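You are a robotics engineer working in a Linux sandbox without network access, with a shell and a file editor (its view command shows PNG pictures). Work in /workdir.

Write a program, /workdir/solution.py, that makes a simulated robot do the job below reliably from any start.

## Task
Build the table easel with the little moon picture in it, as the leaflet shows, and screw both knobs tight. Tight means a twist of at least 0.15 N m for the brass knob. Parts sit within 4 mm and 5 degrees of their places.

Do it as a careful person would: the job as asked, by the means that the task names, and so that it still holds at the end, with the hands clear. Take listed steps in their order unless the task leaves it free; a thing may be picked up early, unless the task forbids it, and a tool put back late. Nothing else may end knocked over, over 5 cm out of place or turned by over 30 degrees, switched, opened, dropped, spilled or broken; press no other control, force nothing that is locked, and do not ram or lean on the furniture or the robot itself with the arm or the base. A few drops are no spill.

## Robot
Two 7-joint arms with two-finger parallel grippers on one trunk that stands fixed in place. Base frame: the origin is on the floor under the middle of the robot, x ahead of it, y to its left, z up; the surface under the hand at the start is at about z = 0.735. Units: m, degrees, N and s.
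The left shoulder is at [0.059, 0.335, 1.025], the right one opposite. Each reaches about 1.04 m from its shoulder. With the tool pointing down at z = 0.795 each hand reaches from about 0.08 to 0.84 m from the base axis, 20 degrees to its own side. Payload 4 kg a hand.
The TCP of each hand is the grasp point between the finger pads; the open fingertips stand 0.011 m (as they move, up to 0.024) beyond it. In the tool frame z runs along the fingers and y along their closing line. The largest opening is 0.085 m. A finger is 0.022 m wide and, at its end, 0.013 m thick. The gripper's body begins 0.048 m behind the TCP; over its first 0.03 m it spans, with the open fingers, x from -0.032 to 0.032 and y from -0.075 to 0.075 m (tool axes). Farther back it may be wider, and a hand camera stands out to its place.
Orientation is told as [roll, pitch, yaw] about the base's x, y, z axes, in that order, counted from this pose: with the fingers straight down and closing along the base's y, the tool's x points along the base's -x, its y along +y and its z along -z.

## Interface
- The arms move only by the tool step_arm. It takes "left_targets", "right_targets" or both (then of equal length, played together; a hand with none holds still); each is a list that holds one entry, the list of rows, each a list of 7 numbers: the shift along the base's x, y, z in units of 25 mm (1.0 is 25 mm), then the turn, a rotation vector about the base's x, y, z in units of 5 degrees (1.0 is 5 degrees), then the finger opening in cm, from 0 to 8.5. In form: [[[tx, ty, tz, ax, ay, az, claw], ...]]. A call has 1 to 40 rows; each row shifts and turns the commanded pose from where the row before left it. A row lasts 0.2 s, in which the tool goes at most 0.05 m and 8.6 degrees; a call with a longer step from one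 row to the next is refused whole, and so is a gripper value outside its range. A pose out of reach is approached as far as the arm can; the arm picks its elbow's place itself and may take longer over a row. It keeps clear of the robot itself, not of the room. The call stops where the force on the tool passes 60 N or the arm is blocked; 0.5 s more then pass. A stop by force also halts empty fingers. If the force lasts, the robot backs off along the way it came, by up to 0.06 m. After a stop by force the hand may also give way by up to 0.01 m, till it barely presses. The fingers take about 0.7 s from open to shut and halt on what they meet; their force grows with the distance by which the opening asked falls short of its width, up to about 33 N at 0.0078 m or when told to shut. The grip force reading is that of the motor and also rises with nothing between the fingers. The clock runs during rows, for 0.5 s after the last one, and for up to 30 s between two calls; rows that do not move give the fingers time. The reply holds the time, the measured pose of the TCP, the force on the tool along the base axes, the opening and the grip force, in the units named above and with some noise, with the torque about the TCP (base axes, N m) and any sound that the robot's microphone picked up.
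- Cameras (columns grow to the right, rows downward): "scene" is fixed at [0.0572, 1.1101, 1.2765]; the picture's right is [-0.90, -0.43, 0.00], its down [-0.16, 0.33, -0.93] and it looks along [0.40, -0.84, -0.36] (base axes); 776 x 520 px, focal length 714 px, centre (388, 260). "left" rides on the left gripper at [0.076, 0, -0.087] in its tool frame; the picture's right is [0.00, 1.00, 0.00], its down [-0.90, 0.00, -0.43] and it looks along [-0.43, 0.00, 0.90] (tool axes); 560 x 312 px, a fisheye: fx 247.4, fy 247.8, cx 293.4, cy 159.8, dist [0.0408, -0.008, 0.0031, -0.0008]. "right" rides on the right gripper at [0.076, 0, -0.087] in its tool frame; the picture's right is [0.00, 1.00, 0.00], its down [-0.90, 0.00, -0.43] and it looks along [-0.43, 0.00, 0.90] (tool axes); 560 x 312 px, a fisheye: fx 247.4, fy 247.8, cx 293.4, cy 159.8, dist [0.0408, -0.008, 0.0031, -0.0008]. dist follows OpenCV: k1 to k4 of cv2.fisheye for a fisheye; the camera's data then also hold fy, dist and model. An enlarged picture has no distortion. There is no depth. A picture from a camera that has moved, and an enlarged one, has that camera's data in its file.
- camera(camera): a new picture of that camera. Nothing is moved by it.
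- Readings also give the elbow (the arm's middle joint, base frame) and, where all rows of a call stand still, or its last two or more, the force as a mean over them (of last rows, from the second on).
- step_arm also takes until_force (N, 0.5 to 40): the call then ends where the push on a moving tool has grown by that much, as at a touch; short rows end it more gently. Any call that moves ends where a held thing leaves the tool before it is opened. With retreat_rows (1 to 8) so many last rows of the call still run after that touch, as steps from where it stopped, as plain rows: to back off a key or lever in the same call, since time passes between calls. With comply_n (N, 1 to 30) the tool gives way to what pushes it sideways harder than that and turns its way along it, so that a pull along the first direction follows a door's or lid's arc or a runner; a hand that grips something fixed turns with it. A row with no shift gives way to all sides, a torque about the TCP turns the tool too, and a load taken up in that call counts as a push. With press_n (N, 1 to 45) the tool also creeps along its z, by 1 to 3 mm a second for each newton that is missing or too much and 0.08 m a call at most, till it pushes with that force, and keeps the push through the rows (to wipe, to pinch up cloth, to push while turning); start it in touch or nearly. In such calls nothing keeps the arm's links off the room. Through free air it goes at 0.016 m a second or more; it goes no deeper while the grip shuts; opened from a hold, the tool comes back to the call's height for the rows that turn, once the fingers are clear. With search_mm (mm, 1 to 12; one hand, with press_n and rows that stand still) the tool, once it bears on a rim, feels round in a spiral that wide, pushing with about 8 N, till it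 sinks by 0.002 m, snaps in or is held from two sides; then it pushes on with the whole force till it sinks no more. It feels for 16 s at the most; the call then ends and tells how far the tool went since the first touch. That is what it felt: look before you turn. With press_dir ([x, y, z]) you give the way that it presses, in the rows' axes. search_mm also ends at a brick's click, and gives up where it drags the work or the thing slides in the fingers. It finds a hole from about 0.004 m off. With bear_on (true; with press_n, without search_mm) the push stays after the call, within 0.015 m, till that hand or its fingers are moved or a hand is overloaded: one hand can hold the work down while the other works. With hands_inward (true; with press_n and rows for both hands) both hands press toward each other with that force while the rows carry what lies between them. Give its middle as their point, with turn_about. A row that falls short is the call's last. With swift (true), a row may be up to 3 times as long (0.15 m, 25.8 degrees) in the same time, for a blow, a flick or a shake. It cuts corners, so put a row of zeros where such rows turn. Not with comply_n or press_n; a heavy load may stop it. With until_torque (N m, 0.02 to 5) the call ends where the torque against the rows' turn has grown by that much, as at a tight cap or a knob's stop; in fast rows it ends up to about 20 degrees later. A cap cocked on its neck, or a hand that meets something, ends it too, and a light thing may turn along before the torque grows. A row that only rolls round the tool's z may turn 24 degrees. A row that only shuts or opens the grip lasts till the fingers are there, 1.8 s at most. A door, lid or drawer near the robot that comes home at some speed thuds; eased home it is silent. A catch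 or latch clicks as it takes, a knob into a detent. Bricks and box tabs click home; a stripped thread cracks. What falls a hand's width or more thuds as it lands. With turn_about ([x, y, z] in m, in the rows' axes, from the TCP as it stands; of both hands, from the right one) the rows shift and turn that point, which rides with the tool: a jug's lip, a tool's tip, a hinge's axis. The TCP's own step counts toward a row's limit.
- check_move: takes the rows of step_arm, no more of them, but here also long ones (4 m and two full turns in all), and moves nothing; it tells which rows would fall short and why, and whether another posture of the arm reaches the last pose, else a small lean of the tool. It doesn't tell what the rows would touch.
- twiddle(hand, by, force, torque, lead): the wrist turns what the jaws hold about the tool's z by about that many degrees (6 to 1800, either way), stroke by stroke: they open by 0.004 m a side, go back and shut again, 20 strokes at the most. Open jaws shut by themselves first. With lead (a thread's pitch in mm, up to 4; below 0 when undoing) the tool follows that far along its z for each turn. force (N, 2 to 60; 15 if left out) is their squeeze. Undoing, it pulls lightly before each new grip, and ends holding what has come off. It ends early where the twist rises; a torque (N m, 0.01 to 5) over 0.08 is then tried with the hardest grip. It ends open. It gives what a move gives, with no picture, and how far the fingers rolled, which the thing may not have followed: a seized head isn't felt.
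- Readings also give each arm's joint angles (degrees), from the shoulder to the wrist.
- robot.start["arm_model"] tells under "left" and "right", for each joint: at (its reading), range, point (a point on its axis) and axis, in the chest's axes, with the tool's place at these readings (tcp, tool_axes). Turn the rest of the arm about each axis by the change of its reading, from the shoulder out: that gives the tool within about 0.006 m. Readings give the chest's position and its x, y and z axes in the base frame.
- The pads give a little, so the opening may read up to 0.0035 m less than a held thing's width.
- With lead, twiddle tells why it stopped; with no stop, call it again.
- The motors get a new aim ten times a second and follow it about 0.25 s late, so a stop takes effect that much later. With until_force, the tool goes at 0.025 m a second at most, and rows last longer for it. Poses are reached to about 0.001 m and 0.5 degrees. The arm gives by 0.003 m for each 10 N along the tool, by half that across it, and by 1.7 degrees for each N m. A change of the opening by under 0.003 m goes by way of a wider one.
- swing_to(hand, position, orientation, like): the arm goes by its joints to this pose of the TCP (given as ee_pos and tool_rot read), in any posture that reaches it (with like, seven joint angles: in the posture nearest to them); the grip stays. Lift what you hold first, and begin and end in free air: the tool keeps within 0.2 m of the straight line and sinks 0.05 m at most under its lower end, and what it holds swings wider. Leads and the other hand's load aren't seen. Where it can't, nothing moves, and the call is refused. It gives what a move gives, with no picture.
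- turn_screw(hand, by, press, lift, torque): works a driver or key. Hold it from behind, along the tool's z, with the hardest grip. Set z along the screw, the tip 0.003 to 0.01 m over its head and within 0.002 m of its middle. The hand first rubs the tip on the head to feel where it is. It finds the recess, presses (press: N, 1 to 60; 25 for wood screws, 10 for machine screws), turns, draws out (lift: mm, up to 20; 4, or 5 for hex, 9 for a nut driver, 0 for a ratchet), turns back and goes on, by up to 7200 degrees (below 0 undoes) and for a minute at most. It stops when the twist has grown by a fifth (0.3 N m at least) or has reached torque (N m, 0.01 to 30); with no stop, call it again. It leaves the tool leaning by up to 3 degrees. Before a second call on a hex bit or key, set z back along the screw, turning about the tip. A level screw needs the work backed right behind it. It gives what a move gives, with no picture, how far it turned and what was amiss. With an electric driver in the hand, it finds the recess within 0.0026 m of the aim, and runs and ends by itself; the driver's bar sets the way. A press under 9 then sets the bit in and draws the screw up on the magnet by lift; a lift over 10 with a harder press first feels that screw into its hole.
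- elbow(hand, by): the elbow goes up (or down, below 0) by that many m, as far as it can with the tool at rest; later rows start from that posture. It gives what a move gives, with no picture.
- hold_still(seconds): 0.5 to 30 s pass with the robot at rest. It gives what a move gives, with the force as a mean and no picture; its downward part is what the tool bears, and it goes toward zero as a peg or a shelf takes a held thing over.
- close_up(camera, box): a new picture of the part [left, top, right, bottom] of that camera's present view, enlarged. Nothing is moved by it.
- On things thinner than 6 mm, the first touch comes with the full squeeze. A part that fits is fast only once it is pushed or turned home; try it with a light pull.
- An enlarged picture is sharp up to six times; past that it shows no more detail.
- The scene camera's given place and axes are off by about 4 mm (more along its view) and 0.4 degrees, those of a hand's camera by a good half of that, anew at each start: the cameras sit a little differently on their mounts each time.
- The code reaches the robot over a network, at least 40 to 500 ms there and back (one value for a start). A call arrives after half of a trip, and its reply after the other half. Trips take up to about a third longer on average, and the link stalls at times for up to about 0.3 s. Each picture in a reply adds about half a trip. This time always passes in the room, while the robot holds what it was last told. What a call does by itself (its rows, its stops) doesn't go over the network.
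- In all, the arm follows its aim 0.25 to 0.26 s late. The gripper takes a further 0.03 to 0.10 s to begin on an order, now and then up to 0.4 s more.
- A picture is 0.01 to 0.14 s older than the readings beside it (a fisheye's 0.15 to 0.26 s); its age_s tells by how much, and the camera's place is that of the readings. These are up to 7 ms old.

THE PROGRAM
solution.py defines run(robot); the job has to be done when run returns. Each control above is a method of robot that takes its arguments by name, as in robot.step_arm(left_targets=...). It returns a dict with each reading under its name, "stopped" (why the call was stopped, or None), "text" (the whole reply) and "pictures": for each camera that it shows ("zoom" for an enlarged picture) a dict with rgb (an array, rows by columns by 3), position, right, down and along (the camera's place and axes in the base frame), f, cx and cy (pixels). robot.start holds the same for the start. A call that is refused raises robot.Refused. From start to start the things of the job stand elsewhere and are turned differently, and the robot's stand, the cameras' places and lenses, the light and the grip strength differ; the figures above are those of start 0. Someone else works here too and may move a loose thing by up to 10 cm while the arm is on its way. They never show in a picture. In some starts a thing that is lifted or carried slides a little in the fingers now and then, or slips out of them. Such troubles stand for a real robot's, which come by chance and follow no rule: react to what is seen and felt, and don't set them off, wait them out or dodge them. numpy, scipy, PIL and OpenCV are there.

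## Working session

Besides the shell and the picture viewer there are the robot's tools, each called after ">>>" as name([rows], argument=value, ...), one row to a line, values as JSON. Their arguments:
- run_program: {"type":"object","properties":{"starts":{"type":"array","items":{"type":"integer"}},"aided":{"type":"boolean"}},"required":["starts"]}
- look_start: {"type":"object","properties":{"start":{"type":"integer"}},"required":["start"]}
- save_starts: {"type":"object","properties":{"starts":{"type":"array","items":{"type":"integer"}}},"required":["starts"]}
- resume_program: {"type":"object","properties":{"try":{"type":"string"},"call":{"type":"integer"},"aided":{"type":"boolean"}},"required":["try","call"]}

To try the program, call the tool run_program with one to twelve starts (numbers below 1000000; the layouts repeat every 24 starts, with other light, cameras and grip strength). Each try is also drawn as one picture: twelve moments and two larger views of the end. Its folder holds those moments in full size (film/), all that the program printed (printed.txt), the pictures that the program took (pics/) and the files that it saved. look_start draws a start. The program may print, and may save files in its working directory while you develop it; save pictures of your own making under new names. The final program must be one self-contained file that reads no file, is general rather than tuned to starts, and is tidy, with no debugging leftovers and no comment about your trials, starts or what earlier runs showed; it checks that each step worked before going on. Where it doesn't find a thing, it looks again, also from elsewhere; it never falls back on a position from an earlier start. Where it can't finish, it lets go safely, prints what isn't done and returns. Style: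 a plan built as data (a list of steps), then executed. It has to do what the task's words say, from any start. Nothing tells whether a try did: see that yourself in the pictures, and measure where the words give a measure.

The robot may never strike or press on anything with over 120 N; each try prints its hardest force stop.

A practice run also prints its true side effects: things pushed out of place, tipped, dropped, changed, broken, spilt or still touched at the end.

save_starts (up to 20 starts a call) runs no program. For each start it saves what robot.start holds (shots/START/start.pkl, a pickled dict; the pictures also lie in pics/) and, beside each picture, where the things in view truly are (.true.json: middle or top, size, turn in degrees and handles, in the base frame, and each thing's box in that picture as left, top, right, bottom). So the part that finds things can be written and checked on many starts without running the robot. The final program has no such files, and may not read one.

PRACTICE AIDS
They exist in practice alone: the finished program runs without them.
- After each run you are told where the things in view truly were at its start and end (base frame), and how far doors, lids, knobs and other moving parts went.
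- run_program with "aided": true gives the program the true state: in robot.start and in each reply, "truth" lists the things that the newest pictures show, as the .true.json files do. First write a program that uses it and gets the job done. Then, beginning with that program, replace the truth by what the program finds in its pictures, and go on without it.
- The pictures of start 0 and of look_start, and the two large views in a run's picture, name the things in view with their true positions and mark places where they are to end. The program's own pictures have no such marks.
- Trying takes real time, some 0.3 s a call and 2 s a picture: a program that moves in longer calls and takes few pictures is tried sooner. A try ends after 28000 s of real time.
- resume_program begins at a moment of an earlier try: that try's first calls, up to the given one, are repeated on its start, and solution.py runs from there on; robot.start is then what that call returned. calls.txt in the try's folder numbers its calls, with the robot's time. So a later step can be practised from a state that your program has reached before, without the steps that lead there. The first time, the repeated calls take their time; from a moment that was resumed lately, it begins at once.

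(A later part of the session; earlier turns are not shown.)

```bash
cd /workdir; cat src/70_mounting.py src/80_plan.py
```

```text
# ---------------------------------------------------------------- mounting

Fitting = namedtuple('Fitting', 'shape places settling turns way entry rise')
SAG = shift(z=-SOCKET_DEPTH / 2) @ spin(X, -0.65) @ shift(z=SOCKET_DEPTH / 2)
SHOULDER = MAST_LENGTH - SOCKET_DEPTH
THREAD = 0.005
FITTINGS = (
    Fitting(MAST, [shift(x, 0, -SOCKET_DEPTH) for x in MAST_X], SAG, (0, 90, 180, 270),
            [(0, 0, 0.075), (0, 0, 0.048)], SOCKET_DEPTH, 0.04),
    Fitting(LEDGE, [shift(y=0.0008)], np.eye(4), [0], [(0, 0, 0.175), (0, 0, 0.157)], SHOULDER, 0.04),
    Fitting(PICTURE, [SAG @ shift(0, -0.015, PLATE)], shift(y=0.0005), [0],
            [(0, -0.03, 0.04), (0, -0.005, 0.02)], 0.006, 0.045),
    Fitting(BAR, [SAG @ shift(z=SHOULDER - 0.006)], shift(y=0.0008), [0],
            [(0, 0, 0.06), (0, 0, 0.038)], STUD_LENGTH, 0.04),
    Fitting(KNOB, [SAG @ shift(x, 0, SHOULDER + PLATE) for x in MAST_X], shift(z=THREAD), ALL_ROUND,
            [(0, 0, 0.045), (0, 0, 0.022)], STUD_LENGTH - PLATE, 0.04),
)
NUDGED = (2, 2, 0.05, 0.02, 0.02, 1.5)
IN_HAND = (3, 1, 3, 0.6, 4, 0.6)
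SLIPS = [shift(x * MM, 0, z * MM) @ spin(Y, turn) for x, z, turn in (
    (0, 0, 0), (8, 0, 0), (-8, 0, 0), (0, 7, 0), (0, 0, 8), (0, 0, -8))]


def targets(fitting, base_pose, place):
    return [base_pose @ SEAT @ place @ spin(Z, turn) for turn in fitting.turns]


def workable(work, spare):
    """Whether, with the base where it is, each part can be brought to its place with so much reach to spare."""
    base_pose = work.one(BASE).pose
    built = BASE.boxes.at(base_pose)

    def can_put(arm, fitting, place):
        standing = work.room + built + (work.one(PICTURE).boxes() if fitting.shape in (MAST, LEDGE) else Boxes())
        puts = ((grip, placing(target, grip, fitting.way)) for grip in MOUNTING_GRIPS[fitting.shape]
                for target in targets(fitting, base_pose, place))
        return any(min(map(arm.slack, poses)) > spare and room_to_open(arm, grip, poses, standing)
                   for grip, poses in puts)

    for fitting in FITTINGS:
        spots = [part.middle for part in work.all(fitting.shape)]
        arms = [arm for arm in work.arms if all(arm.slack(frame(spot) @ DOWN) > 0.02 for spot in spots)]
        arms = arms or [work.arm_at(np.mean(spots, axis=0)[1])]
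        for place in far_first(fitting.places, base_pose, arms[0]):
            if not any(can_put(arm, fitting, place) for arm in arms):
                return False
            built += fitting.shape.boxes.at(base_pose @ SEAT @ place)
    return True


def far_first(places, base_pose, arm):
    return sorted(places, key=lambda place: -distance(base_pose @ place, frame(arm.shoulder)))


def choose_mounting(work, fitting, part):
    """A move that takes a loose part to a free place on the easel, or None."""
    base, taken = work.one(BASE), [other.place for other in work.all(fitting.shape)]
    places = [place for place in fitting.places if not any(place is other for other in taken)]
    ways_to_hold = holds(work, part, MOUNTING_GRIPS[part.shape], fitting.rise * Z)
    return first(choose_move(work, part, ways_to_hold, targets(fitting, base.pose, place), fitting.way, place)
                 for place in far_first(places, base.pose, work.arm_at(part.middle[1])))


def choose_staging(work, fitting, part):
    """A move that sets a part, or the holder with it, where it can be mounted from; or None."""
    def suits():
        handy = work.arm_at(part.middle[1]).slack(frame(part.middle + 0.08 * Z) @ DOWN) > 0.015
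        return handy and choose_mounting(work, fitting, part)

    return choose_shift(work, part.carrier or part, suits)


def see_easel(work, views, spread):
    base = work.one(BASE)
    if not work.refit(base, views, spread, windows=COARSE if spread is ON_TABLE else COARSE[2:]):
        base.lost = True
        raise Trouble('the easel is no longer where it was')


def sits(work, part, in_base, views):
    """Whether the views show a part at this pose on the easel."""
    base = work.one(BASE)
    work.refit(base, views, (4, 4, 0.05, 0.02, 0.02, 3), windows=COARSE[1:])
    target, tilt = base.pose @ in_base, 0.02 if part.shape is KNOB else 2
    pose = best_fit(part.shape, [target, part.pose], views, work.screens(part), 1.0,
                    spread=(2, 2, 3, tilt, tilt, tilt), pivot=target @ frame(part.shape.middle), windows=COARSE[2:])
    return (pose is not None and angle_between(pose, target) < 4
            and distance(pose @ frame(part.shape.middle), target @ frame(part.shape.middle)) < 3.5 * MM)


class Insertion:
    """A held part on its way into its place, with the other hand's camera watching."""

    def __init__(self, work, fitting, move):
        self.work, self.fitting, self.move = work, fitting, move
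        self.arm, self.part, self.watcher, self.base = move.arm, move.part, work.other(move.arm), work.one(BASE)
        self.in_base = inverse(self.base.pose) @ move.target
        self.settled = SEAT @ fitting.settling @ inverse(SEAT) @ self.in_base

    def tool_at(self, *offset):
        """The tool's pose that holds the part at an offset from its place."""
        return self.base.pose @ self.in_base @ shift(*offset) @ inverse(self.part.local)

    def tool_over(self, height):
        """Where the tool, turned as it is, holds the part so high over its place."""
        return shift(*(self.tool_at(0, 0, height) @ self.part.local - self.part.pose)[:3, 3]) @ self.arm.pose

    def watch(self, merit=None):
        """A picture of the part and the easel; with a merit, from a new place that is good by it."""
        subjects = [self.part, self.base]
        if merit:
            put = self.base.pose @ self.in_base @ self.move.grip.pose
            swept = Boxes.join(hand_boxes(OPEN).at(pose) for pose in (put, put @ STAND_OFF))
            self.work.aim(self.watcher, subjects, 0.33, (35, 50, 65), merit, keep_off=swept, aside=0.12)
        return self.work.picture(self.watcher, subjects)

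    def line_up(self):
        """Bring the part just over its place, measuring the easel and how the part sits in the fingers."""
        work, arm, part = self.work, self.arm, self.part
        views = [self.watch(lambda sight: 0.5 * abs(sight @ arm.pose[:3, 1])), work.picture(arm, [part])]
        see_easel(work, views, ON_TABLE)
        self.measure_grip(views)
        work.settle(arm, self.tool_at(*self.fitting.way[0]))
        work.settle(arm, self.tool_at(*self.fitting.way[1]))
        views = [work.picture(arm, [part]), self.watch()]
        views.append(self.watch(lambda sight: -1.5 * abs(sight @ views[1].pose[:3, 2])))
        see_easel(work, views, NUDGED)
        self.measure_grip(views)
        work.settle(arm, self.tool_at(*self.fitting.way[1]))

    def measure_grip(self, views):
        if self.part.shape is KNOB:
            self.work.refit(self.part, views, (2, 0.4, 0.5, 0.02, 0.02, 0.02), self.arm.pose, windows=FINE)
        elif not self.work.refit(self.part, views, IN_HAND, self.arm.pose, SLIPS, COARSE[2:]):
            raise Trouble(f'the {self.part.shape.name} is not plain to see in the fingers')

    def push_home(self):
        """Slide the part down to its place, feeling round where it catches on a rim; True once it is there."""
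        work, arm, entry = self.work, self.arm, self.fitting.entry
        down = (-self.move.target[:3, 2]).tolist()
        work.feel(arm, self.tool_over(entry + 0.003), 4)
        for _ in range(3):
            caught = (work.feel(arm, self.tool_over(max(entry - 0.006, 0.002)), 3, pace=0.001) > MM
                      or entry > 0.012 and work.feel(arm, self.tool_over(0.002), 8, pace=0.004) > MM)
            if caught:
                work.drive(arm, [arm.aim], rest=2, press_n=10, press_dir=down, search_mm=3)
            if distance(arm.pose, self.tool_over(0)) < 5 * MM:
                work.drive(arm, [arm.aim], rest=7, press_n=10, press_dir=down)
                return True
        return False

    def start_thread(self):
        """Set the knob on its stud and give it a first turn; True if it went on."""
        work, arm, entry = self.work, self.arm, self.fitting.entry
        work.park(self.watcher)
        roll(work, arm, -STROKE - arm.wrist, until_torque=0.3)
        work.settle(arm, self.tool_over(entry + 0.003))
        if work.feel(arm, self.tool_over(0), 3, pace=0.0007) > entry - 0.002:
            work.drive(arm, [arm.aim], rest=2, press_n=8, search_mm=3)
        if distance(arm.pose, self.tool_over(0)) > entry - MM:
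            return False
        work.drive(arm, [arm.aim @ shift(z=0.8 * MM)])
        roll(work, arm, STROKE - arm.wrist, until_torque=0.1)
        return True

    def carry_out(self):
        work, arm, part = self.work, self.arm, self.part
        work.go(arm, self.tool_at(*self.fitting.way[0]))
        for _ in range(3):
            self.line_up()
            if self.start_thread() if part.shape is KNOB else self.push_home():
                break
            work.settle(arm, self.tool_over(self.fitting.way[1][2]))
            work.settle(arm, self.tool_at(*self.fitting.way[0]))
        else:
            raise Trouble(f'the {part.shape.name} does not go in')
        release(work, arm, self.move.grip, self.base)
        confirm(work, arm, part, self.settled, [self.watch()] if part.shape is not KNOB else [])
        part.place = self.move.place


def confirm(work, arm, part, in_base, views):
    """See that a part which the hand has just let go of sits on the easel, looking from several places."""
    base = work.one(BASE)
    for leans in (None, (45, 60), (25,)):
        if leans:
            work.aim(arm, [part, base], 0.3, leans, lambda sight: -abs(sight @ views[-1].pose[:3, 2]))
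        views = views + [work.picture(arm, [part, base])]
        if sits(work, part, in_base, views):
            part.local = in_base
            return
    part.put(part.pose, None)
    part.lost = True
    raise Trouble(f'the {part.shape.name} does not sit in its place')


# ---------------------------------------------------------------- the knobs

STROKE = 145
TIGHT = 0.24


def roll(work, arm, angle, **options):
    """Turn the hand about its own axis; returns why it was stopped, if it was."""
    angles = np.linspace(0, angle, 2 + int(abs(angle) / 10))[1:]
    return work.drive(arm, [arm.aim @ spin(Z, a) for a in angles], rest=0, **options)


def regrip(work, arm, seated, wrist):
    """Let go of the knob, turn the last joint back to an angle and grip again, well above the bar."""
    work.drive(arm, [arm.pose], rest=0)
    work.set_claw(arm, 0.036)
    if arm.droop(arm.joints) > MOST_DROOP:
        work.order(arm, 'elbow', arm.aim, hand=arm.name, by=0.4)
    if arm.wrist > wrist + 20:
        roll(work, arm, wrist - arm.wrist, until_torque=0.3)
    arm.claw = 0.0
    work.drive(arm, [arm.aim @ shift(z=(inverse(arm.aim) @ seated)[2, 3] - 0.004)], rest=2)
    if arm.width < 0.02:
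        raise Trouble('the knob is not between the fingers')


def tighten(work, arm, seated):
    """Turn a knob on in small steps, pressing so that the easel cannot turn along; True once it is tight."""
    for _ in range(4):
        regrip(work, arm, seated, 0)
        work.drive(arm, [arm.aim], rest=5, press_n=10)
        twists = [0.0]
        while (inverse(arm.pose) @ seated)[2, 3] > 0 and arm.wrist < 120:
            roll(work, arm, 8 if twists[-1] < 0.12 else 4, press_n=10)
            twists.append(-arm.torque @ arm.pose[:3, 2])
            if min(twists[-2:]) > TIGHT:
                return True
        if len(twists) > 6 and np.mean(twists[-4:]) < 0.07:
            break
    return False


def run_down(work, arm, seated):
    """Turn a knob down its thread, stroke by stroke, till it is tight."""
    for stroke in range(1, 19):
        regrip(work, arm, seated, -STROKE)
        if roll(work, arm, STROKE - arm.wrist, until_torque=0.1) or stroke % 9 == 0:
            if tighten(work, arm, seated):
                return
    raise Trouble('the knob does not come tight')


# ---------------------------------------------------------------- the steps

def next_move(work, subject, choose):
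    """The move that `choose` finds; if there is none, one that clears the way for it."""
    move = choose() or choose_clearing(work, subject, choose)
    if not move:
        raise Trouble(f'there is no way to move the {subject.shape.name}')
    return move


def place_base(work):
    """Turn and shift the base to where the arms can build on it."""
    review(work)
    base = work.one(BASE)
    yaw = heading(base.pose[:3, 0])
    turns = [wrap(90 - yaw), 0, wrap(-90 - yaw)]
    carry(work, next_move(work, base, lambda: choose_shift(work, base, lambda: workable(work, 0.015), turns)))


def mount(work, fitting):
    """Put one loose part of a kind in its place, or make a move that prepares for it."""
    def loose():
        return sorted((part for part in work.all(fitting.shape) if part.place is None), key=lambda part: part.middle[0])

    def choose():
        return first(way(work, fitting, part) for way in (choose_mounting, choose_staging) for part in loose())

    review(work)
    move = next_move(work, loose()[0], choose)
    if move.place is None:
        return carry(work, move)
    pick_up(work, move)
    Insertion(work, fitting, move).carry_out()


def screw_tight(work):
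    """Take hold of a knob that sits loosely on its stud, and screw it tight."""
    review(work)
    base, knob = work.one(BASE), next(part for part in work.all(KNOB) if part.place is not None and not part.tight)
    ways_to_hold = holds(work, knob, MOUNTING_GRIPS[KNOB], 0 * Z)
    if not ways_to_hold:
        raise Trouble('the knob is out of reach')
    _, arm, grip, _ = min(ways_to_hold, key=lambda way: way[0])
    work.aim(arm, [knob, base], 0.3, (30, 45), like=knob.pose @ grip.pose)
    views = [work.picture(arm, [base])]
    see_easel(work, views, ON_TABLE)
    work.go(arm, knob.pose @ grip.pose @ STAND_OFF)
    views.append(work.picture(arm, [base]))
    see_easel(work, views, NUDGED)
    in_base = knob.local @ shift(z=-THREAD)
    work.set_claw(arm, 0.045)
    try:
        work.settle(arm, knob.pose @ grip.pose @ shift(z=-0.03))
        if work.feel(arm, knob.pose @ grip.pose, 6) > 3 * MM:
            raise Trouble('the fingers do not get round the knob')
        run_down(work, arm, base.pose @ in_base @ grip.pose)
    finally:
        open_and_leave(work, arm, 0.045)
    confirm(work, arm, knob, in_base, [])
    knob.tight = True


def return_holder(work):
    review(work)
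    holder = work.one(HOLDER)
    sites = [shift(-nearer) @ work.holder_home for nearer in (0, 0.012, 0.024)]
    carry(work, next_move(work, holder, lambda: first(choose_carry(work, holder, site) for site in sites)))


def clear_hands(work):
    """Put down whatever is held and park both hands."""
    for arm in work.arms:
        if work.held(arm):
            put_back(work, arm)
        if arm.park is not None:
            work.park(arm)


# ---------------------------------------------------------------- the plan

def in_place(shape, count):
    return lambda work: sum(part.place is not None for part in work.all(shape)) >= count


def knobs_tight(count):
    return lambda work: sum(part.tight for part in work.parts) >= count


def base_is_set(work):
    return any(work.mounted(base) or work.one(PICTURE) and workable(work, 0.008) for base in work.all(BASE))


def holder_is_home(work):
    home = work.holder_home
    return home is None or all(holder.carrier is None and distance(holder.pose, home) < 0.035
                               and angle_between(holder.pose, home) < 18 for holder in work.all(HOLDER))


Step = namedtuple('Step', 'words action arguments done')
MASTS, LEDGES, PICTURES, BARS, KNOBS = FITTINGS
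MOST_TRIES = 8
PLAN = [
    Step('find the table', find_table, (), lambda work: len(work.leaflet.poses) > 0),
    Step('find the parts', find_parts, (), lambda work: len(work.parts) > len(KIT)),
    Step('set the base within reach', place_base, (), base_is_set),
    Step('put in the first mast', mount, (MASTS,), in_place(MAST, 1)),
    Step('put in the second mast', mount, (MASTS,), in_place(MAST, 2)),
    Step('slide the ledge down the masts', mount, (LEDGES,), in_place(LEDGE, 1)),
    Step('stand the picture on the ledge', mount, (PICTURES,), in_place(PICTURE, 1)),
    Step('put the top bar on the studs', mount, (BARS,), in_place(BAR, 1)),
    Step('put the first knob on its stud', mount, (KNOBS,), in_place(KNOB, 1)),
    Step('screw the first knob tight', screw_tight, (), knobs_tight(1)),
    Step('put the second knob on its stud', mount, (KNOBS,), in_place(KNOB, 2)),
    Step('screw the second knob tight', screw_tight, (), knobs_tight(2)),
    Step('put the picture holder back', return_holder, (), holder_is_home),
]


def attempt(work, action, *arguments):
    try:
        action(work, *arguments)
    except Trouble as trouble:
        print(f'  {trouble}')


def run(robot):
    """Work at the first step of the plan that is not done, till all are or one has been tried too often."""
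    work, tries = Workplace(robot), Counter()
    while (step := first(step for step in PLAN if not step.done(work))) and tries[step.words] < MOST_TRIES:
        print(step.words)
        tries[step.words] += 1
        attempt(work, step.action, *step.arguments)
    attempt(work, clear_hands)
    if step:
        print('not done:', '; '.join(later.words for later in PLAN[PLAN.index(step):]
                                     if later is step or not later.done(work)))
```

```bash
cd /workdir; ls dev runs; cat dev/tail.py; cat dev/kin.py; cat dev/kall.sh; cat dev/why.py dev/rl.py dev/tr.sh
```

```text
dev:
ds.py
e1.py
e2.py
e3.py
e4.py
e5.py
iktest.py
kall.sh
kin.py
lay.py
lib.py
meas.py
meas2.py
meas3.py
mont.py
p1.pkl
rl.py
show.py
sub.py
t1.py
t2.py
t3.py
t4.py
t5.py
t6.py
t7.py
t8.py
t9.py
tail.py
tr.sh
v1.py
v1b.py
v2.py
v3.py
v4.py
why.py
why2.py
xlib.py

runs:
002_start0
003_start0
004_start0
005_start0
006_start0
007_start0
008_start7
008_start8
009_start1
009_start11
009_start12
009_start13
009_start15
009_start17
009_start19
009_start2
009_start3
009_start4
009_start5
009_start6
010_start19
010_start4
011_start1
012_start1
013_start11
013_start7
014_start7
015_start7
016_start11
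016_start7
017_start11
018_start11
019_start11
020_start11
021_start11
022_start11
023_start11
024_start11
025_start27
025_start28
025_start31
025_start35


# ================= development wrapper =================
import pickle, sys, time, traceback, io, glob, os
_RESUME = None  # (run folder, checkpoint name)
_run = run
class _P(pickle.Pickler):
    def persistent_id(s, o):
        if isinstance(o, Shape): return ('shape', o.name)
        if isinstance(o, _Log): return ('robot',)
        if isinstance(o, np.ndarray) and o.shape == (4, 4):
            for i, f in enumerate(FITTINGS):
                for j, p in enumerate(f.places):
                    if p is o: return ('place', i, j)
        if isinstance(o, (Part, Arm, Workplace, Boxes, View)): return None
    def reducer_override(s, o):
        return NotImplemented
class _U(pickle.Unpickler):
    def find_class(s, m, n):
        return globals()[n] if n in ('Part', 'Arm', 'Workplace', 'Boxes', 'View', 'Grip', 'Move') else super().find_class(m, n)
    def persistent_load(s, p):
        if p[0] == 'shape': return next(v for v in globals().values() if isinstance(v, Shape) and v.name == p[1])
        if p[0] == 'robot': return _state['robot']
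        return FITTINGS[p[1]].places[p[2]]
_state = {}
def _note(*a):
    with open('trace.txt', 'a') as f: print(*a, file=f)
def _fmt(pose):
    return '(%.1f %.1f %.1f | %.1f %.1f %.1f)' % (*(pose[:3, 3] * 1e3), *Rotation.from_matrix(pose[:3, :3]).as_euler('xyz', degrees=True))
class _Log:
    def __init__(s, robot, start=None, n=0):
        s.r, s.start, s.Refused, s.n, s.clock, s.truth = robot, start or robot.start, robot.Refused, n, 0, None
    def __getattr__(s, name):
        def call(**k):
            s.n += 1
            who = '/'.join(f.name for f in traceback.extract_stack()[-7:-1] if f.name not in ('order', 'call', '<lambda>', 'run', '_run', 'wrapped'))
            try: r = getattr(s.r, name)(**k)
            except s.Refused as e:
                _note(s.n, name, 'REFUSED', e, who); raise
            s.clock = r.get('clock', s.clock)
            opts = {a: (np.round(v, 3).tolist() if not isinstance(v, str) else v) for a, v in k.items() if 'targets' not in a}
            line = ''
            for h in ('left', 'right'):
                if (h + '_targets' in k or k.get('hand') == h) and h + '_ee_pos' in r:
                    line += ' %s n%d p%s r%s F%s T%s w%.1f' % (h[0].upper(), len(k.get(h + '_targets', [[]])[0]), np.round(np.array(r[h + '_ee_pos']) * 1e3, 1).tolist(), r[h + '_tool_rot'], r[h + '_ft_force'], r[h + '_wrist_torque'], r[h + '_gripper_width'] * 1e3)
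            extra = [l for l in r['text'].split('\n') if not l.startswith(("left_", "right_", "clock", "chest", "truth", "stopped")) and 'joints allow' not in l and 'as far as the arm can: row 1' not in l and l.strip()] if name not in ('close_up', 'camera') else ''
            _note(s.n, 't%.1f' % s.clock, name, opts or '', line, 'STOP[%s]' % r['stopped'].replace('the force on the tool changed by as much as was asked', 'touch').replace('; the commanded pose now lies on the row\'s line, as far along as the tool got', '').replace('stopped in ', '').replace('; the commanded pose is now the measured one', '') if r.get('stopped') else '', str(extra)[:400] if extra else '', '<%s>' % who)
            if name in ('close_up', 'camera') and r.get('truth'):
                s.truth = r['truth']
                with open('truth.pkl', 'ab') as f: pickle.dump((s.n, r['truth']), f)
            return r
        return call
_refit = Workplace.refit
def wrapped(self, part, views, *a, **k):
    before = part.pose
    ok = _refit(self, part, views, *a, **k)
    sh = [round(float(support(self.whole(part), part.pose, [v], self.screens(part))[1]), 2) for v in views[-4:]]
    _note('   refit', part.shape.name, ok, _fmt(part.pose), 'moved', _fmt(inverse(before) @ part.pose), sh)
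    with open('fits.pkl', 'ab') as f:
        pickle.dump(dict(n=self.robot.n, name=part.shape.name, ok=ok, before=before, pose=part.pose, views=[(v.n, v.mount.copy(), v.blockers.poses, v.blockers.halves) for v in views],
                         parts=[(p.shape.name, p.pose) for p in self.parts], k=self.parts.index(part) if part in self.parts else -1), f)
    return ok
Workplace.refit = wrapped
_picture = Workplace.picture
def _pic(self, arm, *a, **k):
    v = _picture(self, arm, *a, **k); v.n = self.robot.n
    with open('views.pkl', 'ab') as f:
        pickle.dump(dict(n=v.n, arm=arm.name, given=v.given, focal=v.focal, centre=v.centre, jpg=cv2.imencode('.png', _state['rgb'])[1], blockers=(v.blockers.poses, v.blockers.halves), mount=arm.mount.copy(),
                         parts=[(p.shape.name, p.pose) for p in self.parts]), f)
    return v
Workplace.picture = _pic
_vinit = View.__init__
def _vi(self, picture, *a):
    _state['rgb'] = picture['rgb']; _vinit(self, picture, *a)
View.__init__ = _vi
_sits = sits
def sits(work, part, in_base, views):
    ok = _sits(work, part, in_base, views)
    target, tilt = work.one(BASE).pose @ in_base, 0.02 if part.shape is KNOB else 2
    pose = fit(part.shape, target, views, work.screens(part), spread=(2, 2, 3, tilt, tilt, tilt), pivot=target @ frame(part.shape.middle), windows=COARSE[2:])
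    _note('   sits', part.shape.name, ok, _fmt(inverse(target @ frame(part.shape.middle)) @ pose @ frame(part.shape.middle)), [round(float(support(part.shape, pose, [v], work.screens(part), 1.0)[1]), 2) for v in views])
    return ok
_pick_up = pick_up
def pick_up(work, move):
    _note('   MOVE', move.part.shape.name, move.arm.name, 'grip', _fmt(move.grip.pose), 'from', _fmt(move.part.pose), 'to', _fmt(move.target), 'mount' if move.place is not None else 'SHIFT')
    return _pick_up(work, move)
def _checkpointed(k, step):
    def action(work, *a):
        _note('==', k, step.words, 'call', work.robot.n, 'cpu%.0f' % time.process_time())
        try:
            state = dict(work.__dict__); state.pop('views', None)
            sys.modules.setdefault(Part.__module__, type(sys)('m')).__dict__.update({c.__name__: c for c in (Part, Arm, Workplace, Boxes, View, Grip, Move)})
            with open('cp%d.pkl' % work.robot.n, 'wb') as f: _P(f).dump((k, state, work.robot.start))
        except Exception as e: _note('no checkpoint', repr(e))
        try: return step.action(work, *a)
        except Trouble as e:
            _note('!! TROUBLE', e, '/'.join(f.name for f in traceback.extract_tb(e.__traceback__)[1:])); raise
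        finally:
            for p in work.parts: _note('     ', p.shape.name, _fmt(p.pose), 'placed' if p.place is not None else '', 'lost' if p.lost else '')
    return step._replace(action=action)
def run(robot):
    global PLAN, Workplace
    np.set_printoptions(suppress=True, linewidth=200, precision=3)
    steps = [_checkpointed(k, s) for k, s in enumerate(PLAN)]
    log = _state['robot'] = _Log(robot)
    if _RESUME:
        with open('%s/cp%d.pkl' % _RESUME, 'rb') as f: _, state, log.start = _U(f).load()
        log.n = _RESUME[1]
        def init(self, robot): self.__dict__.update(state); self.views = []; _FIX(self)
        Workplace.__init__ = init
    PLAN[:] = steps[:_LAST]
    if _EXP:
        def exp(work):
            r = work.robot.hold_still(seconds=0.5)
            for a in work.arms: a.read(r); a.aim = a.pose; a.claw = min(OPEN, a.width)
            _state['done'] = True; _EXP(work)
        PLAN[:] = [Step('experiment', exp, (), lambda w: 'done' in _state)]
    try: _run(log)
    except Exception:
        print(sys.exc_info()[1], '/'.join('%s:%d' % (f.name, f.lineno) for f in traceback.extract_tb(sys.exc_info()[2])[3:]))
    _note('END t', log.clock, 'calls', log.n, 'cpu', time.process_time())
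_LAST = None
_FIX = lambda work: None
_EXP = None
import lib
from lib import *
from ds import *
import traceback
G=lib.__dict__
def layout(s):
    T={}
    for f in glob.glob(f'/workdir/shots/{s}/pics/*.true.json'):
        for t in json.load(open(f))['things']: T[(t['name'],tuple(t['centre']))]=t
    if s in STARTS:
        for t in load(s)[1]:
            if not any(k[0]==t['name'] and np.linalg.norm(np.subtract(k[1],t['centre']))<.01 for k in T): T[(t['name'],tuple(t['centre']))]=t
    return list(T.values())
NM={'easel base':(BASE,(0,.016,0)),'little moon picture':(PICTURE,(0,0,0)),'easel ledge':(LEDGE,(0,-.0075,0)),'easel top bar':(BAR,(0,-.0075,0)),'easel mast':(MAST,(0,0,.09)),'brass knob':(KNOB,(0,0,0))}
class Fake:
    class Refused(Exception): pass
    def __init__(s,start):
        s.start=start; s.arms={n:Arm(n,start) for n in('left','right')}; s.clock=0; s.swings=s.elbows=0; s.want=0.014
    def reply(s):
        r={'stopped':None,'text':''}
        for n,a in s.arms.items():
            r.update({n+'_ee_pos':a.pose[:3,3],n+'_tool_rot':Rotation.from_matrix((a.pose@DOWN)[:3,:3]).as_euler('xyz',degrees=True),n+'_joint angles':a.joints,n+'_gripper_width':a.width,n+'_ft_force':np.zeros(3),n+'_wrist_torque':np.zeros(3)})
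        return r
    def step_arm(s,left_targets=None,right_targets=None,**o):
        for n,t in(('left',left_targets),('right',right_targets)):
            if not t: continue
            a=s.arms[n]; assert len(t[0])<=40
            for r in t[0]:
                assert np.linalg.norm(r[:3])<=2 and np.linalg.norm(r[3:6])*5<=(24 if abs(unit(np.array(r[3:6]))@a.pose[:3,2])>.9999 else 8.6),r
                g=frame(a.pose[:3,3]+np.array(r[:3])*.025,rodrigues(np.radians(r[3:6])*5)@a.pose[:3,:3])
                a.joints=a.step(a.joints,g)
                if (a.joints<a.limits[:,0]-2).any() or (a.joints>a.limits[:,1]+2).any() or a.slack(g)<-.003: print('   !! falls short',n,a.joints.round(),round(a.slack(g),3))
                a.pose=g; a.width=max(r[6]/100,s.want if r[6]==0 else 0); s.clock+=.2
        s.clock+=.8; return s.reply()
    def swing_to(s,hand,position,orientation,like):
        a=s.arms[hand]; a.joints=np.array(like); a.pose=frame(position,Rotation.from_euler('xyz',orientation,degrees=True).as_matrix())@DOWN; s.swings+=1; s.clock+=3; return s.reply()
    def elbow(s,hand,by):
        a=s.arms[hand]; a.joints=a.lifted(a.joints); s.clock+=2; s.elbows+=1; return s.reply()
    def twiddle(s,**k): s.clock+=10; return s.reply()
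class DV:
    def __init__(s,arm): s.pose=arm.pose@HAND_CAMERA
    def shows(s,p,b): return np.ones(len(p))
def setup(work,T,jig=None):
    leaf=[t for t in T if t['name']=='leaflet'][0]; work.edge=0.3065+round((leaf['centre'][0]-.32-.3065)/.05)*.05
    work.leaflet=LEAFLET.boxes.at(on_table(leaf['centre'][0]-.095,leaf['centre'][1],leaf['yaw']))
    work.room=TABLE.boxes.at(on_table(work.edge,0,0))+work.leaflet.grown(.004)
    for t in T:
        c=t['centre']
        if t['name'] in NM:
            sh,off=NM[t['name']]; work.parts.append(Part(sh,on_table(c[0],c[1],t['yaw']+(90 if sh is MAST else 0))@sh.rest@shift(*-np.array(off))))
        elif 'foot_top_z' in t and t['name'] not in('leaflet','picture holder'):
            work.room+=Boxes([on_table(c[0],c[1],t['yaw'])],[(t['size'][0]/2+.012,t['size'][1]/2+.012,t['foot_top_z'][1]-TABLE_Z+.02)])
    if jig: jig(work)
    find_holder(work,[])
    for arm in work.arms:
        work.go(arm,viewpoint(np.array([0.55,0.22*arm.side,TABLE_Z]),0.45,0,0,90*arm.side)); work.go(arm,viewpoint(np.array([0.5,0.25*arm.side,TABLE_Z]),0.45,0,0,180))
    for arm in work.arms:
        arm.park=G['park_pose'](work,arm) if 'park_pose' in G else viewpoint(np.array([work.edge+0.15,0.28*arm.side,TABLE_Z]),0.45,-45*arm.side,12,180); work.park(arm)
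Workplace.picture=lambda self,arm,subjects=():DV(arm)
Workplace.refit=lambda self,*a,**k:True
G['support']=lambda *a,**k:(1,1)
G['confirm']=lambda work,arm,part,in_base,views:setattr(part,'local',in_base)
G['has_moved']=lambda *a:False
def _rd(work,arm,seated):
    for k in range(2): regrip(work,arm,seated,-STROKE); roll(work,arm,STROKE-arm.wrist)
G['run_down']=_rd
_pick=pick_up
def pick(work,move):
    work.robot.want=move.grip.width; part=move.part
    p=part.pose@move.grip.pose; q=move.target@move.grip.pose
    work.note.append('%s:%s%d/%d'%(part.shape.name.split()[-1][:3],move.arm.name[0].upper(),np.degrees(np.arccos(-p[2,2].clip(-1,1))),np.degrees(np.arccos(-q[2,2].clip(-1,1))))+('' if move.place is not None else '*(%d,%d,%d)'%(*(move.target-part.pose)[:2,3]*1e3,angle_between(move.target,part.pose))))
    return _pick(work,move)
G['pick_up']=pick
_feel=Workplace.feel
def feel(self,arm,goal,force,pace=.005,**o):
    if pace==.0007: goal=goal@shift(z=-.006)
    return _feel(self,arm,goal,force,pace,**o)
Workplace.feel=feel
def sim(s,jig=None):
    r=Fake(pickle.load(open(f'/workdir/shots/{s}/start.pkl','rb'))); work=Workplace(r); work.note=[]; t0=time.time(); res='ok'; n=0
    try:
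        setup(work,layout(s),jig)
        while (st:=first(st for st in PLAN if not st.done(work))):
            n+=1; st.action(work,*st.arguments)
            if n>22: raise Trouble('loop')
        clear_hands(work)
    except Exception as e: res='FAIL %s <%s>'%(e,'/'.join(f.name for f in traceback.extract_tb(e.__traceback__)[1:]))
    print(s,res,' '.join(work.note),'sw%d el%d t%d cpu%d'%(r.swings,r.elbows,r.clock,time.time()-t0),flush=True); return work
if __name__=='__main__':
    for s in map(int,sys.argv[1:]): sim(s)
#!/bin/bash
export OMP_NUM_THREADS=1 OPENBLAS_NUM_THREADS=1
cd /workdir/dev; echo "${@:2}" | tr ' ' '\n' | xargs -P2 -I{} timeout 150 python3 $1 {} 2>&1 | cut -c1-330
from rl import *
import collections
def ftool(p):
    sw,tw=swing_twist(p); return '(%d,%d,%d lean%d az%d tw%d)'%(*p[:3,3]*1e3,np.degrees(np.linalg.norm(sw)),heading(p[:3,2]),tw)
def why_follow(arm,joints,path):
    for k,g in enumerate(path):
        tr=arm.follow(joints,[g])
        if tr is None: return 'row %d/%d %s j=%s'%(k,len(path),'slack' if arm.slack(g)<0 else 'joint',joints.round().astype(int))
        joints=tr[0]
def blocker(work,arm,part,grip,poses):
    h=hand_boxes(min(OPEN,grip.width+.008))+finger_boxes(grip.width)
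    things=[('room',work.room),('arm',work.other(arm).boxes())]+[(p.shape.name,p.boxes()) for p in work.parts if not p.rides(part)]
    return '+'.join(n for n,b in things if min(h.at(p).gap(b) for p in poses)<=.0004)
def explain(work,part,grips,tgts,way,rise,n=4):
      for arm in work.arms:
        ob=work.obstacles(arm,part); load=work.load(part); C=collections.Counter(); shown=0
        for gi,grip in enumerate(grips):
          for t in tgts:
            picks,puts=picking(part.pose,grip,rise),placing(t,grip,way)
            if max(map(arm.strain,picks))>99: C['pick '+('reach' if min(map(arm.slack,picks))<.004 else 'strain')]+=1; continue
            if not room_to_open(arm,grip,picks,ob): C['pick '+blocker(work,arm,part,grip,picks)]+=1; continue
            if hand_boxes(grip.width+.008).at(grip.pose).gap(load)<=0: C['self']+=1; continue
            if max(map(arm.strain,puts))>99: C['put '+('reach' if min(map(arm.slack,puts))<.004 else 'strain')]+=1; continue
            if not room_to_open(arm,grip,puts,ob): C['put '+blocker(work,arm,part,grip,puts)]+=1; continue
            C['static ok']+=1
            if shown<n:
                shown+=1; f=route(arm,arm.pose,arm.joints,picks[0],hand_boxes(OPEN),ob+load.at(part.pose))
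                if not f: print('   ',gi,'no route to pick',ftool(picks[0]),hand_boxes(OPEN).at(picks[0]).gap(ob),[why_follow(arm,arm.joints,glide(arm.pose,picks[0],lw)) for lw in(0,1)]); continue
                j=arm.follow(f[1],picks[1:]); j=j[-1] if j else f[1]
                g=route(arm,picks[-1],j,puts[0],hand_boxes(grip.width)+load.at(inverse(grip.pose)),ob)
                print('   ',gi,'pick j',j.round(),ftool(puts[0]),'carry',g and g[1].round(), '' if g else [why_follow(arm,j,glide(picks[-1],puts[0],lw)) for lw in(0,1)], g and why_follow(arm,g[1],[p for a,b in zip(puts,puts[1:]) for p in glide(a,b)]))
        print(arm.name,arm.joints.round(),dict(C))
def explain_mount(work,fitting,part):
    print('base',work.one(BASE).pose[:2,3],heading(work.one(BASE).pose[:3,0]),part.shape.name,part.pose[:2,3])
    for place in fitting.places:
        if not any(place is p.place for p in work.parts): explain(work,part,MOUNTING_GRIPS[part.shape],targets(fitting,work.one(BASE).pose,place),fitting.way,fitting.rise*Z)
"""load real-run logs"""
from lib import *
import lib,io
class U(pickle.Unpickler):
    def find_class(s,m,n): return lib.__dict__[n] if n in('Part','Arm','Workplace','Boxes','View','Grip','Move') else super().find_class(m,n)
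    def persistent_load(s,p):
        if p[0]=='shape': return next(v for v in lib.__dict__.values() if isinstance(v,Shape) and v.name==p[1])
        if p[0]=='robot': return None
        return FITTINGS[p[1]].places[p[2]]
def rundir(r): return glob.glob(f'/workdir/runs/{r}')[0] if '_' in r else None
def checkpoint(r,n):
    k,state,start=U(open(f'/workdir/runs/{r}/cp{n}.pkl','rb')).load(); w=Workplace.__new__(Workplace); w.__dict__.update(state); w.start=start; return w
def records(r,name):
    out=[]
    with open(f'/workdir/runs/{r}/{name}.pkl','rb') as f:
        try:
            while True: out.append(pickle.load(f))
        except EOFError: return out
SH={v.name:v for v in lib.__dict__.values() if isinstance(v,Shape)}
def mkview(d,mount=None):
    g=d['given']; v=View(dict(rgb=cv2.imdecode(d['jpg'],1),position=g[:3,3],right=g[:3,0],down=g[:3,1],along=g[:3,2],f=d['focal'],cx=d['centre'][0]+.5,cy=d['centre'][1]+.5),d['mount'] if mount is None else mount,Boxes(*d['blockers'])); v.n=d['n']; v.arm=d['arm']; v.parts=d['parts']; return v
def views(r): return {d['n']:d for d in records(r,'views')}
def fmt(pose): return '(%.1f %.1f %.1f | %.1f %.1f %.1f)' % (*(pose[:3, 3] * 1e3), *Rotation.from_matrix(pose[:3, :3]).as_euler('xyz', degrees=True))
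#!/bin/bash
# tr.sh run from to : compact trace
awk -v a=$2 -v b=$3 '/^[0-9]/{n=$1} n>=a&&n<=b' /workdir/runs/$1/trace.txt | grep -v close_up | sed -E "s/\[\"(left|right) joints allow[^\"]*\"(\]|, )//; s/step_arm +//; s/travel\/drive/tr/; s/\/drive>/>/; s/<.*\/([a-z_]+\/[a-z_]+)>/<\1>/; s/, / /g; s/'//g" | cut -c1-${4:-200}
```

View /workdir/start0/pics/000_scene.png

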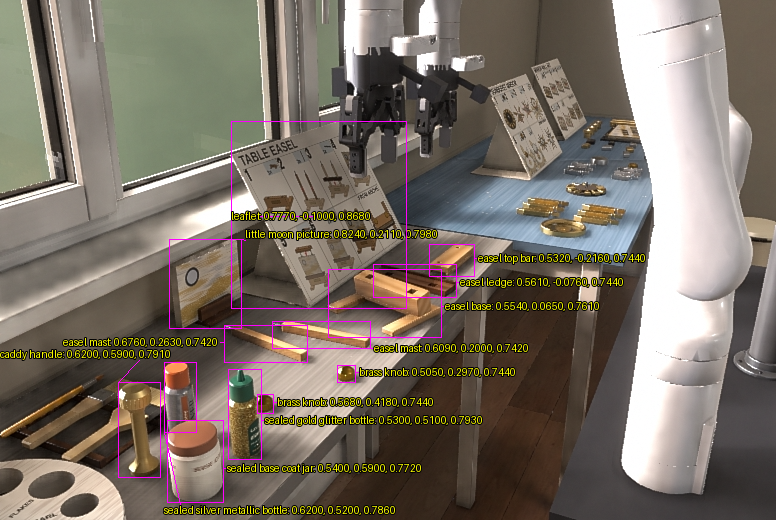

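```bash
cd /workdir; grep -E '^==|TROUBLE|MOVE|sits|END' runs/025_start28/trace.txt | cut -c1-200; dev/tr.sh 025_start28 315 345 260
```

```text
== 0 find the table call 0 cpu1
== 1 find the parts call 14 cpu15
== 3 put in the first mast call 46 cpu34
   MOVE mast left grip (-20.7 -0.0 101.4 | -180.0 -78.0 -0.0) from (490.3 93.9 742.0 | 178.3 90.0 174.9) to (631.7 -91.5 750.0 | 0.0 -10.0 -91.0) mount
   sits mast True (-2.0 -0.4 0.2 | 0.0 -1.9 3.1) [0.89, 0.8]
== 4 put in the second mast call 84 cpu38
   MOVE mast left grip (-20.7 0.0 101.4 | 180.0 78.0 180.0) from (502.3 24.1 742.0 | 166.1 90.0 173.7) to (534.4 -89.6 750.0 | -10.0 -0.0 -1.5) mount
!! TROUBLE the mast slipped out of the fingers mount/carry_out/go/travel/drive/order
== 4 put in the second mast call 99 cpu40
   MOVE mast left grip (-20.7 0.0 101.4 | 180.0 78.0 180.0) from (497.9 21.5 742.0 | 141.9 90.0 150.6) to (534.4 -89.6 750.0 | -10.0 -0.0 -1.5) mount
   sits mast True (0.7 1.2 1.2 | 0.4 -0.2 -0.2) [0.88, 0.82]
== 5 slide the ledge down the masts call 136 cpu44
   MOVE ledge right grip (0.0 -26.5 36.6 | 180.0 0.0 -0.0) from (559.4 -181.3 735.0 | 0.0 -0.0 -6.0) to (581.0 -85.1 784.2 | -10.0 -0.0 -1.0) mount
   sits ledge True (-0.8 -1.0 1.7 | -0.5 0.1 0.2) [0.9, 0.55]
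== 6 stand the picture on the ledge call 201 cpu58
   MOVE picture holder right grip (0.0 -31.8 18.6 | 180.0 -50.0 90.0) from (758.7 87.2 735.0 | 0.0 0.0 -102.7) to (703.9 120.0 735.0 | 0.0 0.0 -102.7) SHIFT
== 6 stand the picture on the ledge call 226 cpu61
   MOVE picture left grip (0.0 0.0 111.8 | 180.0 0.0 -0.0) from (703.4 120.3 743.0 | 0.0 0.0 -102.3) to (583.2 -97.5 799.0 | -10.7 0.0 -1.3) mount
   sits picture True (0.0 -1.3 -0.0 | -1.4 0.0 -0.2) [0.86, 0.99]
== 7 put the top bar on the studs call 259 cpu65
   MOVE top bar right grip (0.0 -7.5 23.5 | 180.0 0.0 -0.0) from (568.4 -417.7 735.0 | -0.0 0.0 37.5) to (582.0 -63.2 899.3 | -10.7 0.0 -0.6) mount
   sits top bar True (-2.2 -0.0 1.5 | -0.2 -0.0 -0.2) [0.86, 0.87]
== 8 put the first knob on its stud call 294 cpu70
   MOVE knob left grip (0.0 0.0 25.2 | 180.0 0.0 -0.0) from (643.3 190.8 735.0 | -0.0 -0.0 0.6) to (635.0 -61.7 917.1 | -10.7 0.0 -0.9) mount
!! TROUBLE the knob slipped out of the fingers mount/pick_up/pick_up/drive/order
== 8 put the first knob on its stud call 311 cpu72
!! TROUBLE the left arm did not get through mount/review/park/go/travel
== 8 put the first knob on its stud call 312 cpu72
END t 642.2 calls 316 cpu 71.941109618
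      base (584.5 -86.1 735.0 | -0.0 0.0 -0.9)  
      picture (584.4 -97.9 798.9 | -10.7 0.0 -0.9) placed 
      picture holder (703.9 120.0 735.0 | 0.0 0.0 -102.7)  
      ledge (584.6 -85.3 784.3 | -10.0 0.0 -0.9) placed 
      top bar (585.0 -63.4 899.3 | -10.7 0.0 -0.9) placed 
      mast (534.4 -91.6 750.1 | -10.7 0.0 -0.9) placed 
      mast (634.4 -93.2 750.0 | -0.0 -10.7 -90.9) placed 
      knob (643.6 190.5 775.8 | -0.2 -0.2 1.0)  lost
      knob (740.0 227.4 735.0 | -0.0 -0.0 -2.0)  
END t 642.2 calls 316 cpu 71.941109618
```

```bash
cd /workdir; dev/tr.sh 025_start28 148 201 250
```

```text
148 t285.7 R n3 p[555.9 -206.8 805.9] r[0.0 -0.2 174.1] F[-0.2 0.6 0.5] T[-0.01 0.0 0.01] w23.6   <pick_up/settle>
149 t287.8 {until_force: 6}  R n7 p[555.0 -207.5 771.1] r[0.0 -0.2 174.1] F[0.1 0.0 -0.5] T[0.0 0.0 0.05] w23.6   <pick_up/feel>
150 t289.0 R n1 p[555.7 -206.8 771.4] r[0.0 -0.2 174.1] F[0.3 -0.5 0.6] T[0.05 0.0 0.02] w4.5   <pick_up/set_claw>
151 t290.5 R n4 p[555.9 -206.3 811.1] r[0.1 -0.2 174.1] F[0.3 0.2 -0.8] T[0.0 0.01 0.04] w4.5   <pick_up/pick_up>
152 t293.8 R n13 p[578.6 -74.2 997.8] r[9.8 -0.2 179.1] F[-1.1 0.2 -0.8] T[-0.02 -0.02 0.01] w4.5   <go/tr>
153 t296.9 L n9 p[560.1 139.0 963.1] r[63.4 -3.9 -175.3] F[-0.9 0.1 -1.0] T[0.02 0.0 0.0] w85.0   <aim/tr>
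   refit base True (580.6 -86.6 734.9 | -0.0 -0.0 -1.0) moved (-0.4 -0.8 0.0 | 0.0 0.0 0.0) [0.83 0.15]
   refit ledge True (579.9 -55.1 958.5 | -9.7 0.1 -0.7) moved (0.0 -1.2 1.2 | 0.1 -0.1 0.2) [0.85 0.85]
156 t298.7 R n2 p[579.8 -73.6 995.9] r[10.3 0.0 178.6] F[-0.1 0.3 -0.6] T[0.02 0.01 0.0] w4.5   <line_up/settle>
157 t300.0 R n3 p[578.7 -77.3 978.2] r[10.3 0.0 178.6] F[0.2 -0.2 0.0] T[0.04 0.0 -0.02] w4.5   <line_up/settle>
160 t309.7 L n34 p[375.9 26.4 1147.3] r[-33.1 -39.9 17.0] F[-0.4 -0.1 0.6] T[0.0 -0.02 0.0] w85.0   <aim/tr>
161 t311.6 elbow {hand: left by: 0.4}  L n0 p[376.3 26.8 1147.1] r[-33.1 -39.7 17.1] F[0.6 -0.6 0.7] T[0.0 0.01 0.0] w85.0   <aim/travel>
162 t314.3 L n10 p[342.5 5.3 1059.5] r[14.7 -52.2 -36.2] F[0.7 -1.0 0.3] T[0.03 0.0 -0.02] w85.0   <aim/tr>
163 t316.1 elbow {hand: left by: 0.4}  L n0 p[342.6 5.0 1059.0] r[14.7 -52.3 -36.1] F[0.0 -0.7 -0.2] T[0.01 0.0 -0.01] w85.0   <aim/travel>
164 t317.1 L n2 p[342.9 5.1 1028.9] r[14.9 -52.3 -36.2] F[-0.5 0.2 -0.2] T[0.01 -0.03 0.02] w85.0   <aim/tr>
   refit base True (580.4 -86.1 734.9 | -0.0 -0.0 -1.3) moved (-0.2 0.5 0.0 | -0.0 0.0 -0.3) [0.67 0.76 0.55]
   refit ledge True (580.2 -58.0 938.8 | -10.1 -0.1 -1.6) moved (-0.4 0.4 0.5 | 0.1 0.1 -0.4) [0.85 0.85 0.27]
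166 t319.0 R n2 p[580.1 -76.7 977.1] r[10.3 0.0 179.1] F[0.0 -0.6 -0.2] T[0.0 0.02 0.01] w4.5   <line_up/settle>
167 t321.1 {until_force: 4}  R n7 p[580.1 -83.3 946.5] r[10.3 -0.1 179.1] F[0.1 -0.2 -0.5] T[-0.03 -0.02 0.02] w4.5   <push_home/feel>
168 t322.7 {until_force: 3}  R n9 p[581.0 -82.9 945.5] r[10.3 -0.1 179.1] F[-0.1 0.7 0.3] T[0.07 0.02 0.01] w4.5 STOP[row 5 (right hand): touch]  <push_home/feel>
169 t335.2 {press_n: 10 press_dir: [-0.003 -0.174 -0.985] search_mm: 3}  R n3 p[578.8 -96.4 866.0] r[9.0 4.0 179.7] F[-0.5 0.1 -0.6] T[0.01 -0.01 -0.01] w4.5  [the right tool went since the first touch: [-0.0027 -0.0135 -0.079]] <carry_out/push_home>
170 t343.9 {until_force: 3}  R n40 p[579.0 -88.9 907.0] r[9.0 4.0 179.7] F[-0.3 -0.2 -0.1] T[0.0 -0.02 -0.02] w4.5   <push_home/feel>
171 t351.1 {until_force: 3}  R n33 p[577.8 -82.9 938.7] r[9.0 4.0 179.7] F[-0.1 0.0 -1.0] T[-0.01 -0.01 -0.02] w4.5   <push_home/feel>
172 t357.6 {until_force: 8}  R n29 p[578.8 -101.9 828.3] r[8.9 3.9 179.6] F[1.4 0.0 3.8] T[-0.01 0.18 -0.01] w4.5   <push_home/feel>
173 t366.2 {until_force: 3}  R n40 p[577.6 -94.3 865.8] r[9.0 4.1 179.7] F[0.2 -0.5 0.2] T[-0.02 0.0 0.01] w4.5   <push_home/feel>
174 t375.0 {until_force: 3}  R n40 p[578.9 -88.3 905.7] r[9.0 4.0 179.7] F[-0.6 0.1 -0.4] T[0.0 0.02 0.0] w4.5   <push_home/feel>
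175 t382.1 {until_force: 3}  R n32 p[578.0 -81.9 937.6] r[9.0 4.0 179.7] F[-0.2 0.1 -0.7] T[0.03 0.01 0.01] w4.5   <push_home/feel>
176 t388.6 {until_force: 8}  R n29 p[578.6 -104.3 827.9] r[8.9 3.7 179.6] F[1.2 0.3 4.1] T[0.05 0.29 -0.03] w4.5   <push_home/feel>
177 t391.6 R n12 p[579.3 -79.2 977.7] r[9.2 3.7 179.8] F[0.3 -0.8 -1.2] T[-0.01 -0.04 -0.03] w4.5   <carry_out/settle>
178 t392.7 R n2 p[578.3 -78.7 976.9] r[9.2 3.7 179.8] F[0.3 0.3 -0.6] T[-0.02 -0.02 0.0] w4.5   <carry_out/settle>
179 t393.9 R n3 p[580.6 -74.1 994.2] r[10.0 0.1 178.8] F[0.0 -0.7 -0.6] T[-0.02 -0.01 0.0] w4.5   <carry_out/settle>
180 t404.4 L n19 p[450.6 44.9 1050.8] r[-32.4 25.8 76.7] F[0.7 -0.5 0.6] T[-0.01 0.04 -0.02] w85.0   <aim/tr>
181 t406.8 elbow {hand: left by: 0.4}  L n0 p[449.8 44.9 1050.7] r[-32.5 25.7 77.0] F[-0.4 -0.6 0.5] T[-0.02 -0.03 0.02] w85.0   <aim/travel>
182 t413.5 L n30 p[624.6 110.6 1006.9] r[-15.4 -52.5 -83.5] F[0.9 0.4 -0.1] T[0.0 -0.01 0.02] w85.0   <aim/tr>
   refit base True (581.6 -86.8 734.9 | -0.0 -0.0 -1.2) moved (1.2 -0.7 0.0 | -0.0 0.0 0.1) [0.79 0.03]
   refit ledge True (582.2 -55.1 955.5 | -9.9 1.0 -1.2) moved (0.7 -0.2 -0.4 | -0.1 1.1 0.4) [0.84 0.7]
185 t415.5 R n2 p[579.8 -74.4 995.5] r[10.2 0.8 178.8] F[0.4 0.1 0.1] T[-0.01 -0.01 -0.02] w4.5   <line_up/settle>
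186 t416.7 R n3 p[579.6 -78.2 977.6] r[10.0 1.2 178.8] F[0.1 0.5 -0.1] T[-0.02 0.01 -0.02] w4.5   <line_up/settle>
189 t427.0 L n40 p[431.5 -1.1 1066.5] r[-30.8 -39.3 17.7] F[1.4 -0.9 0.8] T[0.02 0.02 0.01] w85.0   <aim/tr>
190 t429.5 L n9 p[405.5 -17.3 995.4] r[14.9 -52.4 -36.3] F[-0.2 0.6 -0.8] T[0.02 0.0 -0.03] w85.0   <aim/tr>
   refit base True (581.9 -84.8 735.0 | 0.0 0.0 -1.1) moved (0.2 2.0 0.0 | 0.0 0.0 0.1) [0.66 0.66 0.66]
   refit ledge True (581.6 -58.5 937.8 | -9.4 0.1 -1.7) moved (-0.4 1.0 -0.3 | 0.6 0.3 -0.5) [0.85 0.53 0.09]
192 t431.2 R n2 p[580.0 -76.6 978.0] r[10.5 1.4 179.3] F[-0.5 -0.1 -0.3] T[0.0 -0.01 0.0] w4.5   <line_up/settle>
193 t433.3 {until_force: 4}  R n7 p[581.3 -82.6 948.2] r[10.5 1.4 179.3] F[0.7 0.2 -0.1] T[-0.01 0.0 0.01] w4.5   <push_home/feel>
194 t435.9 {until_force: 3}  R n10 p[580.6 -82.6 939.9] r[10.5 1.4 179.3] F[-0.2 -0.6 -1.4] T[-0.02 0.0 -0.05] w4.5   <push_home/feel>
195 t442.4 {until_force: 8}  R n29 p[579.8 -103.4 826.5] r[10.5 1.4 179.3] F[0.2 0.5 -0.6] T[0.0 0.0 0.03] w4.5   <push_home/feel>
196 t444.6 {press_n: 10 press_dir: [-0.003 -0.174 -0.985]}  R n8 p[579.8 -103.6 824.7] r[10.2 1.3 179.3] F[-2.5 0.6 10.1] T[0.05 0.27 0.06] w4.5   <carry_out/push_home>
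197 t445.5 R n1 p[579.8 -103.7 824.8] r[10.5 1.3 179.3] F[0.1 -0.3 3.9] T[0.13 -0.04 0.01] w4.5   <release/open_and_leave>
198 t447.0 R n1 p[579.7 -103.7 824.8] r[10.4 1.2 179.3] F[0.1 0.3 -0.4] T[0.02 -0.01 -0.02] w22.8   <open_and_leave/set_claw>
199 t448.6 R n5 p[578.8 -94.2 879.7] r[10.4 1.3 179.3] F[0.2 0.4 0.2] T[0.0 0.02 0.01] w22.8   <release/open_and_leave>
   refit base True (583.4 -85.1 735.0 | -0.0 0.0 -1.3) moved (1.6 -0.3 0.0 | -0.0 0.0 -0.1) [0.61 0.43]
   sits ledge True (-0.8 -1.0 1.7 | -0.5 0.1 0.2) [0.9 0.55]
      base (583.4 -85.1 735.0 | -0.0 0.0 -1.3)  
      picture (758.2 87.5 743.0 | 0.0 0.0 -102.3)  
      picture holder (758.7 87.2 735.0 | 0.0 0.0 -102.7)  
      ledge (583.5 -84.4 784.4 | -10.0 0.0 -1.3) placed 
      top bar (568.4 -417.7 735.0 | -0.0 0.0 37.5)  
      mast (533.3 -90.3 750.1 | -10.7 0.0 -1.3) placed 
      mast (633.3 -92.5 750.1 | -0.0 -10.7 -91.3) placed 
      knob (643.3 190.8 735.0 | -0.0 -0.0 0.6)  
      knob (740.0 227.4 735.0 | -0.0 -0.0 -2.0)  
== 6 stand the picture on the ledge call 201 cpu58
```

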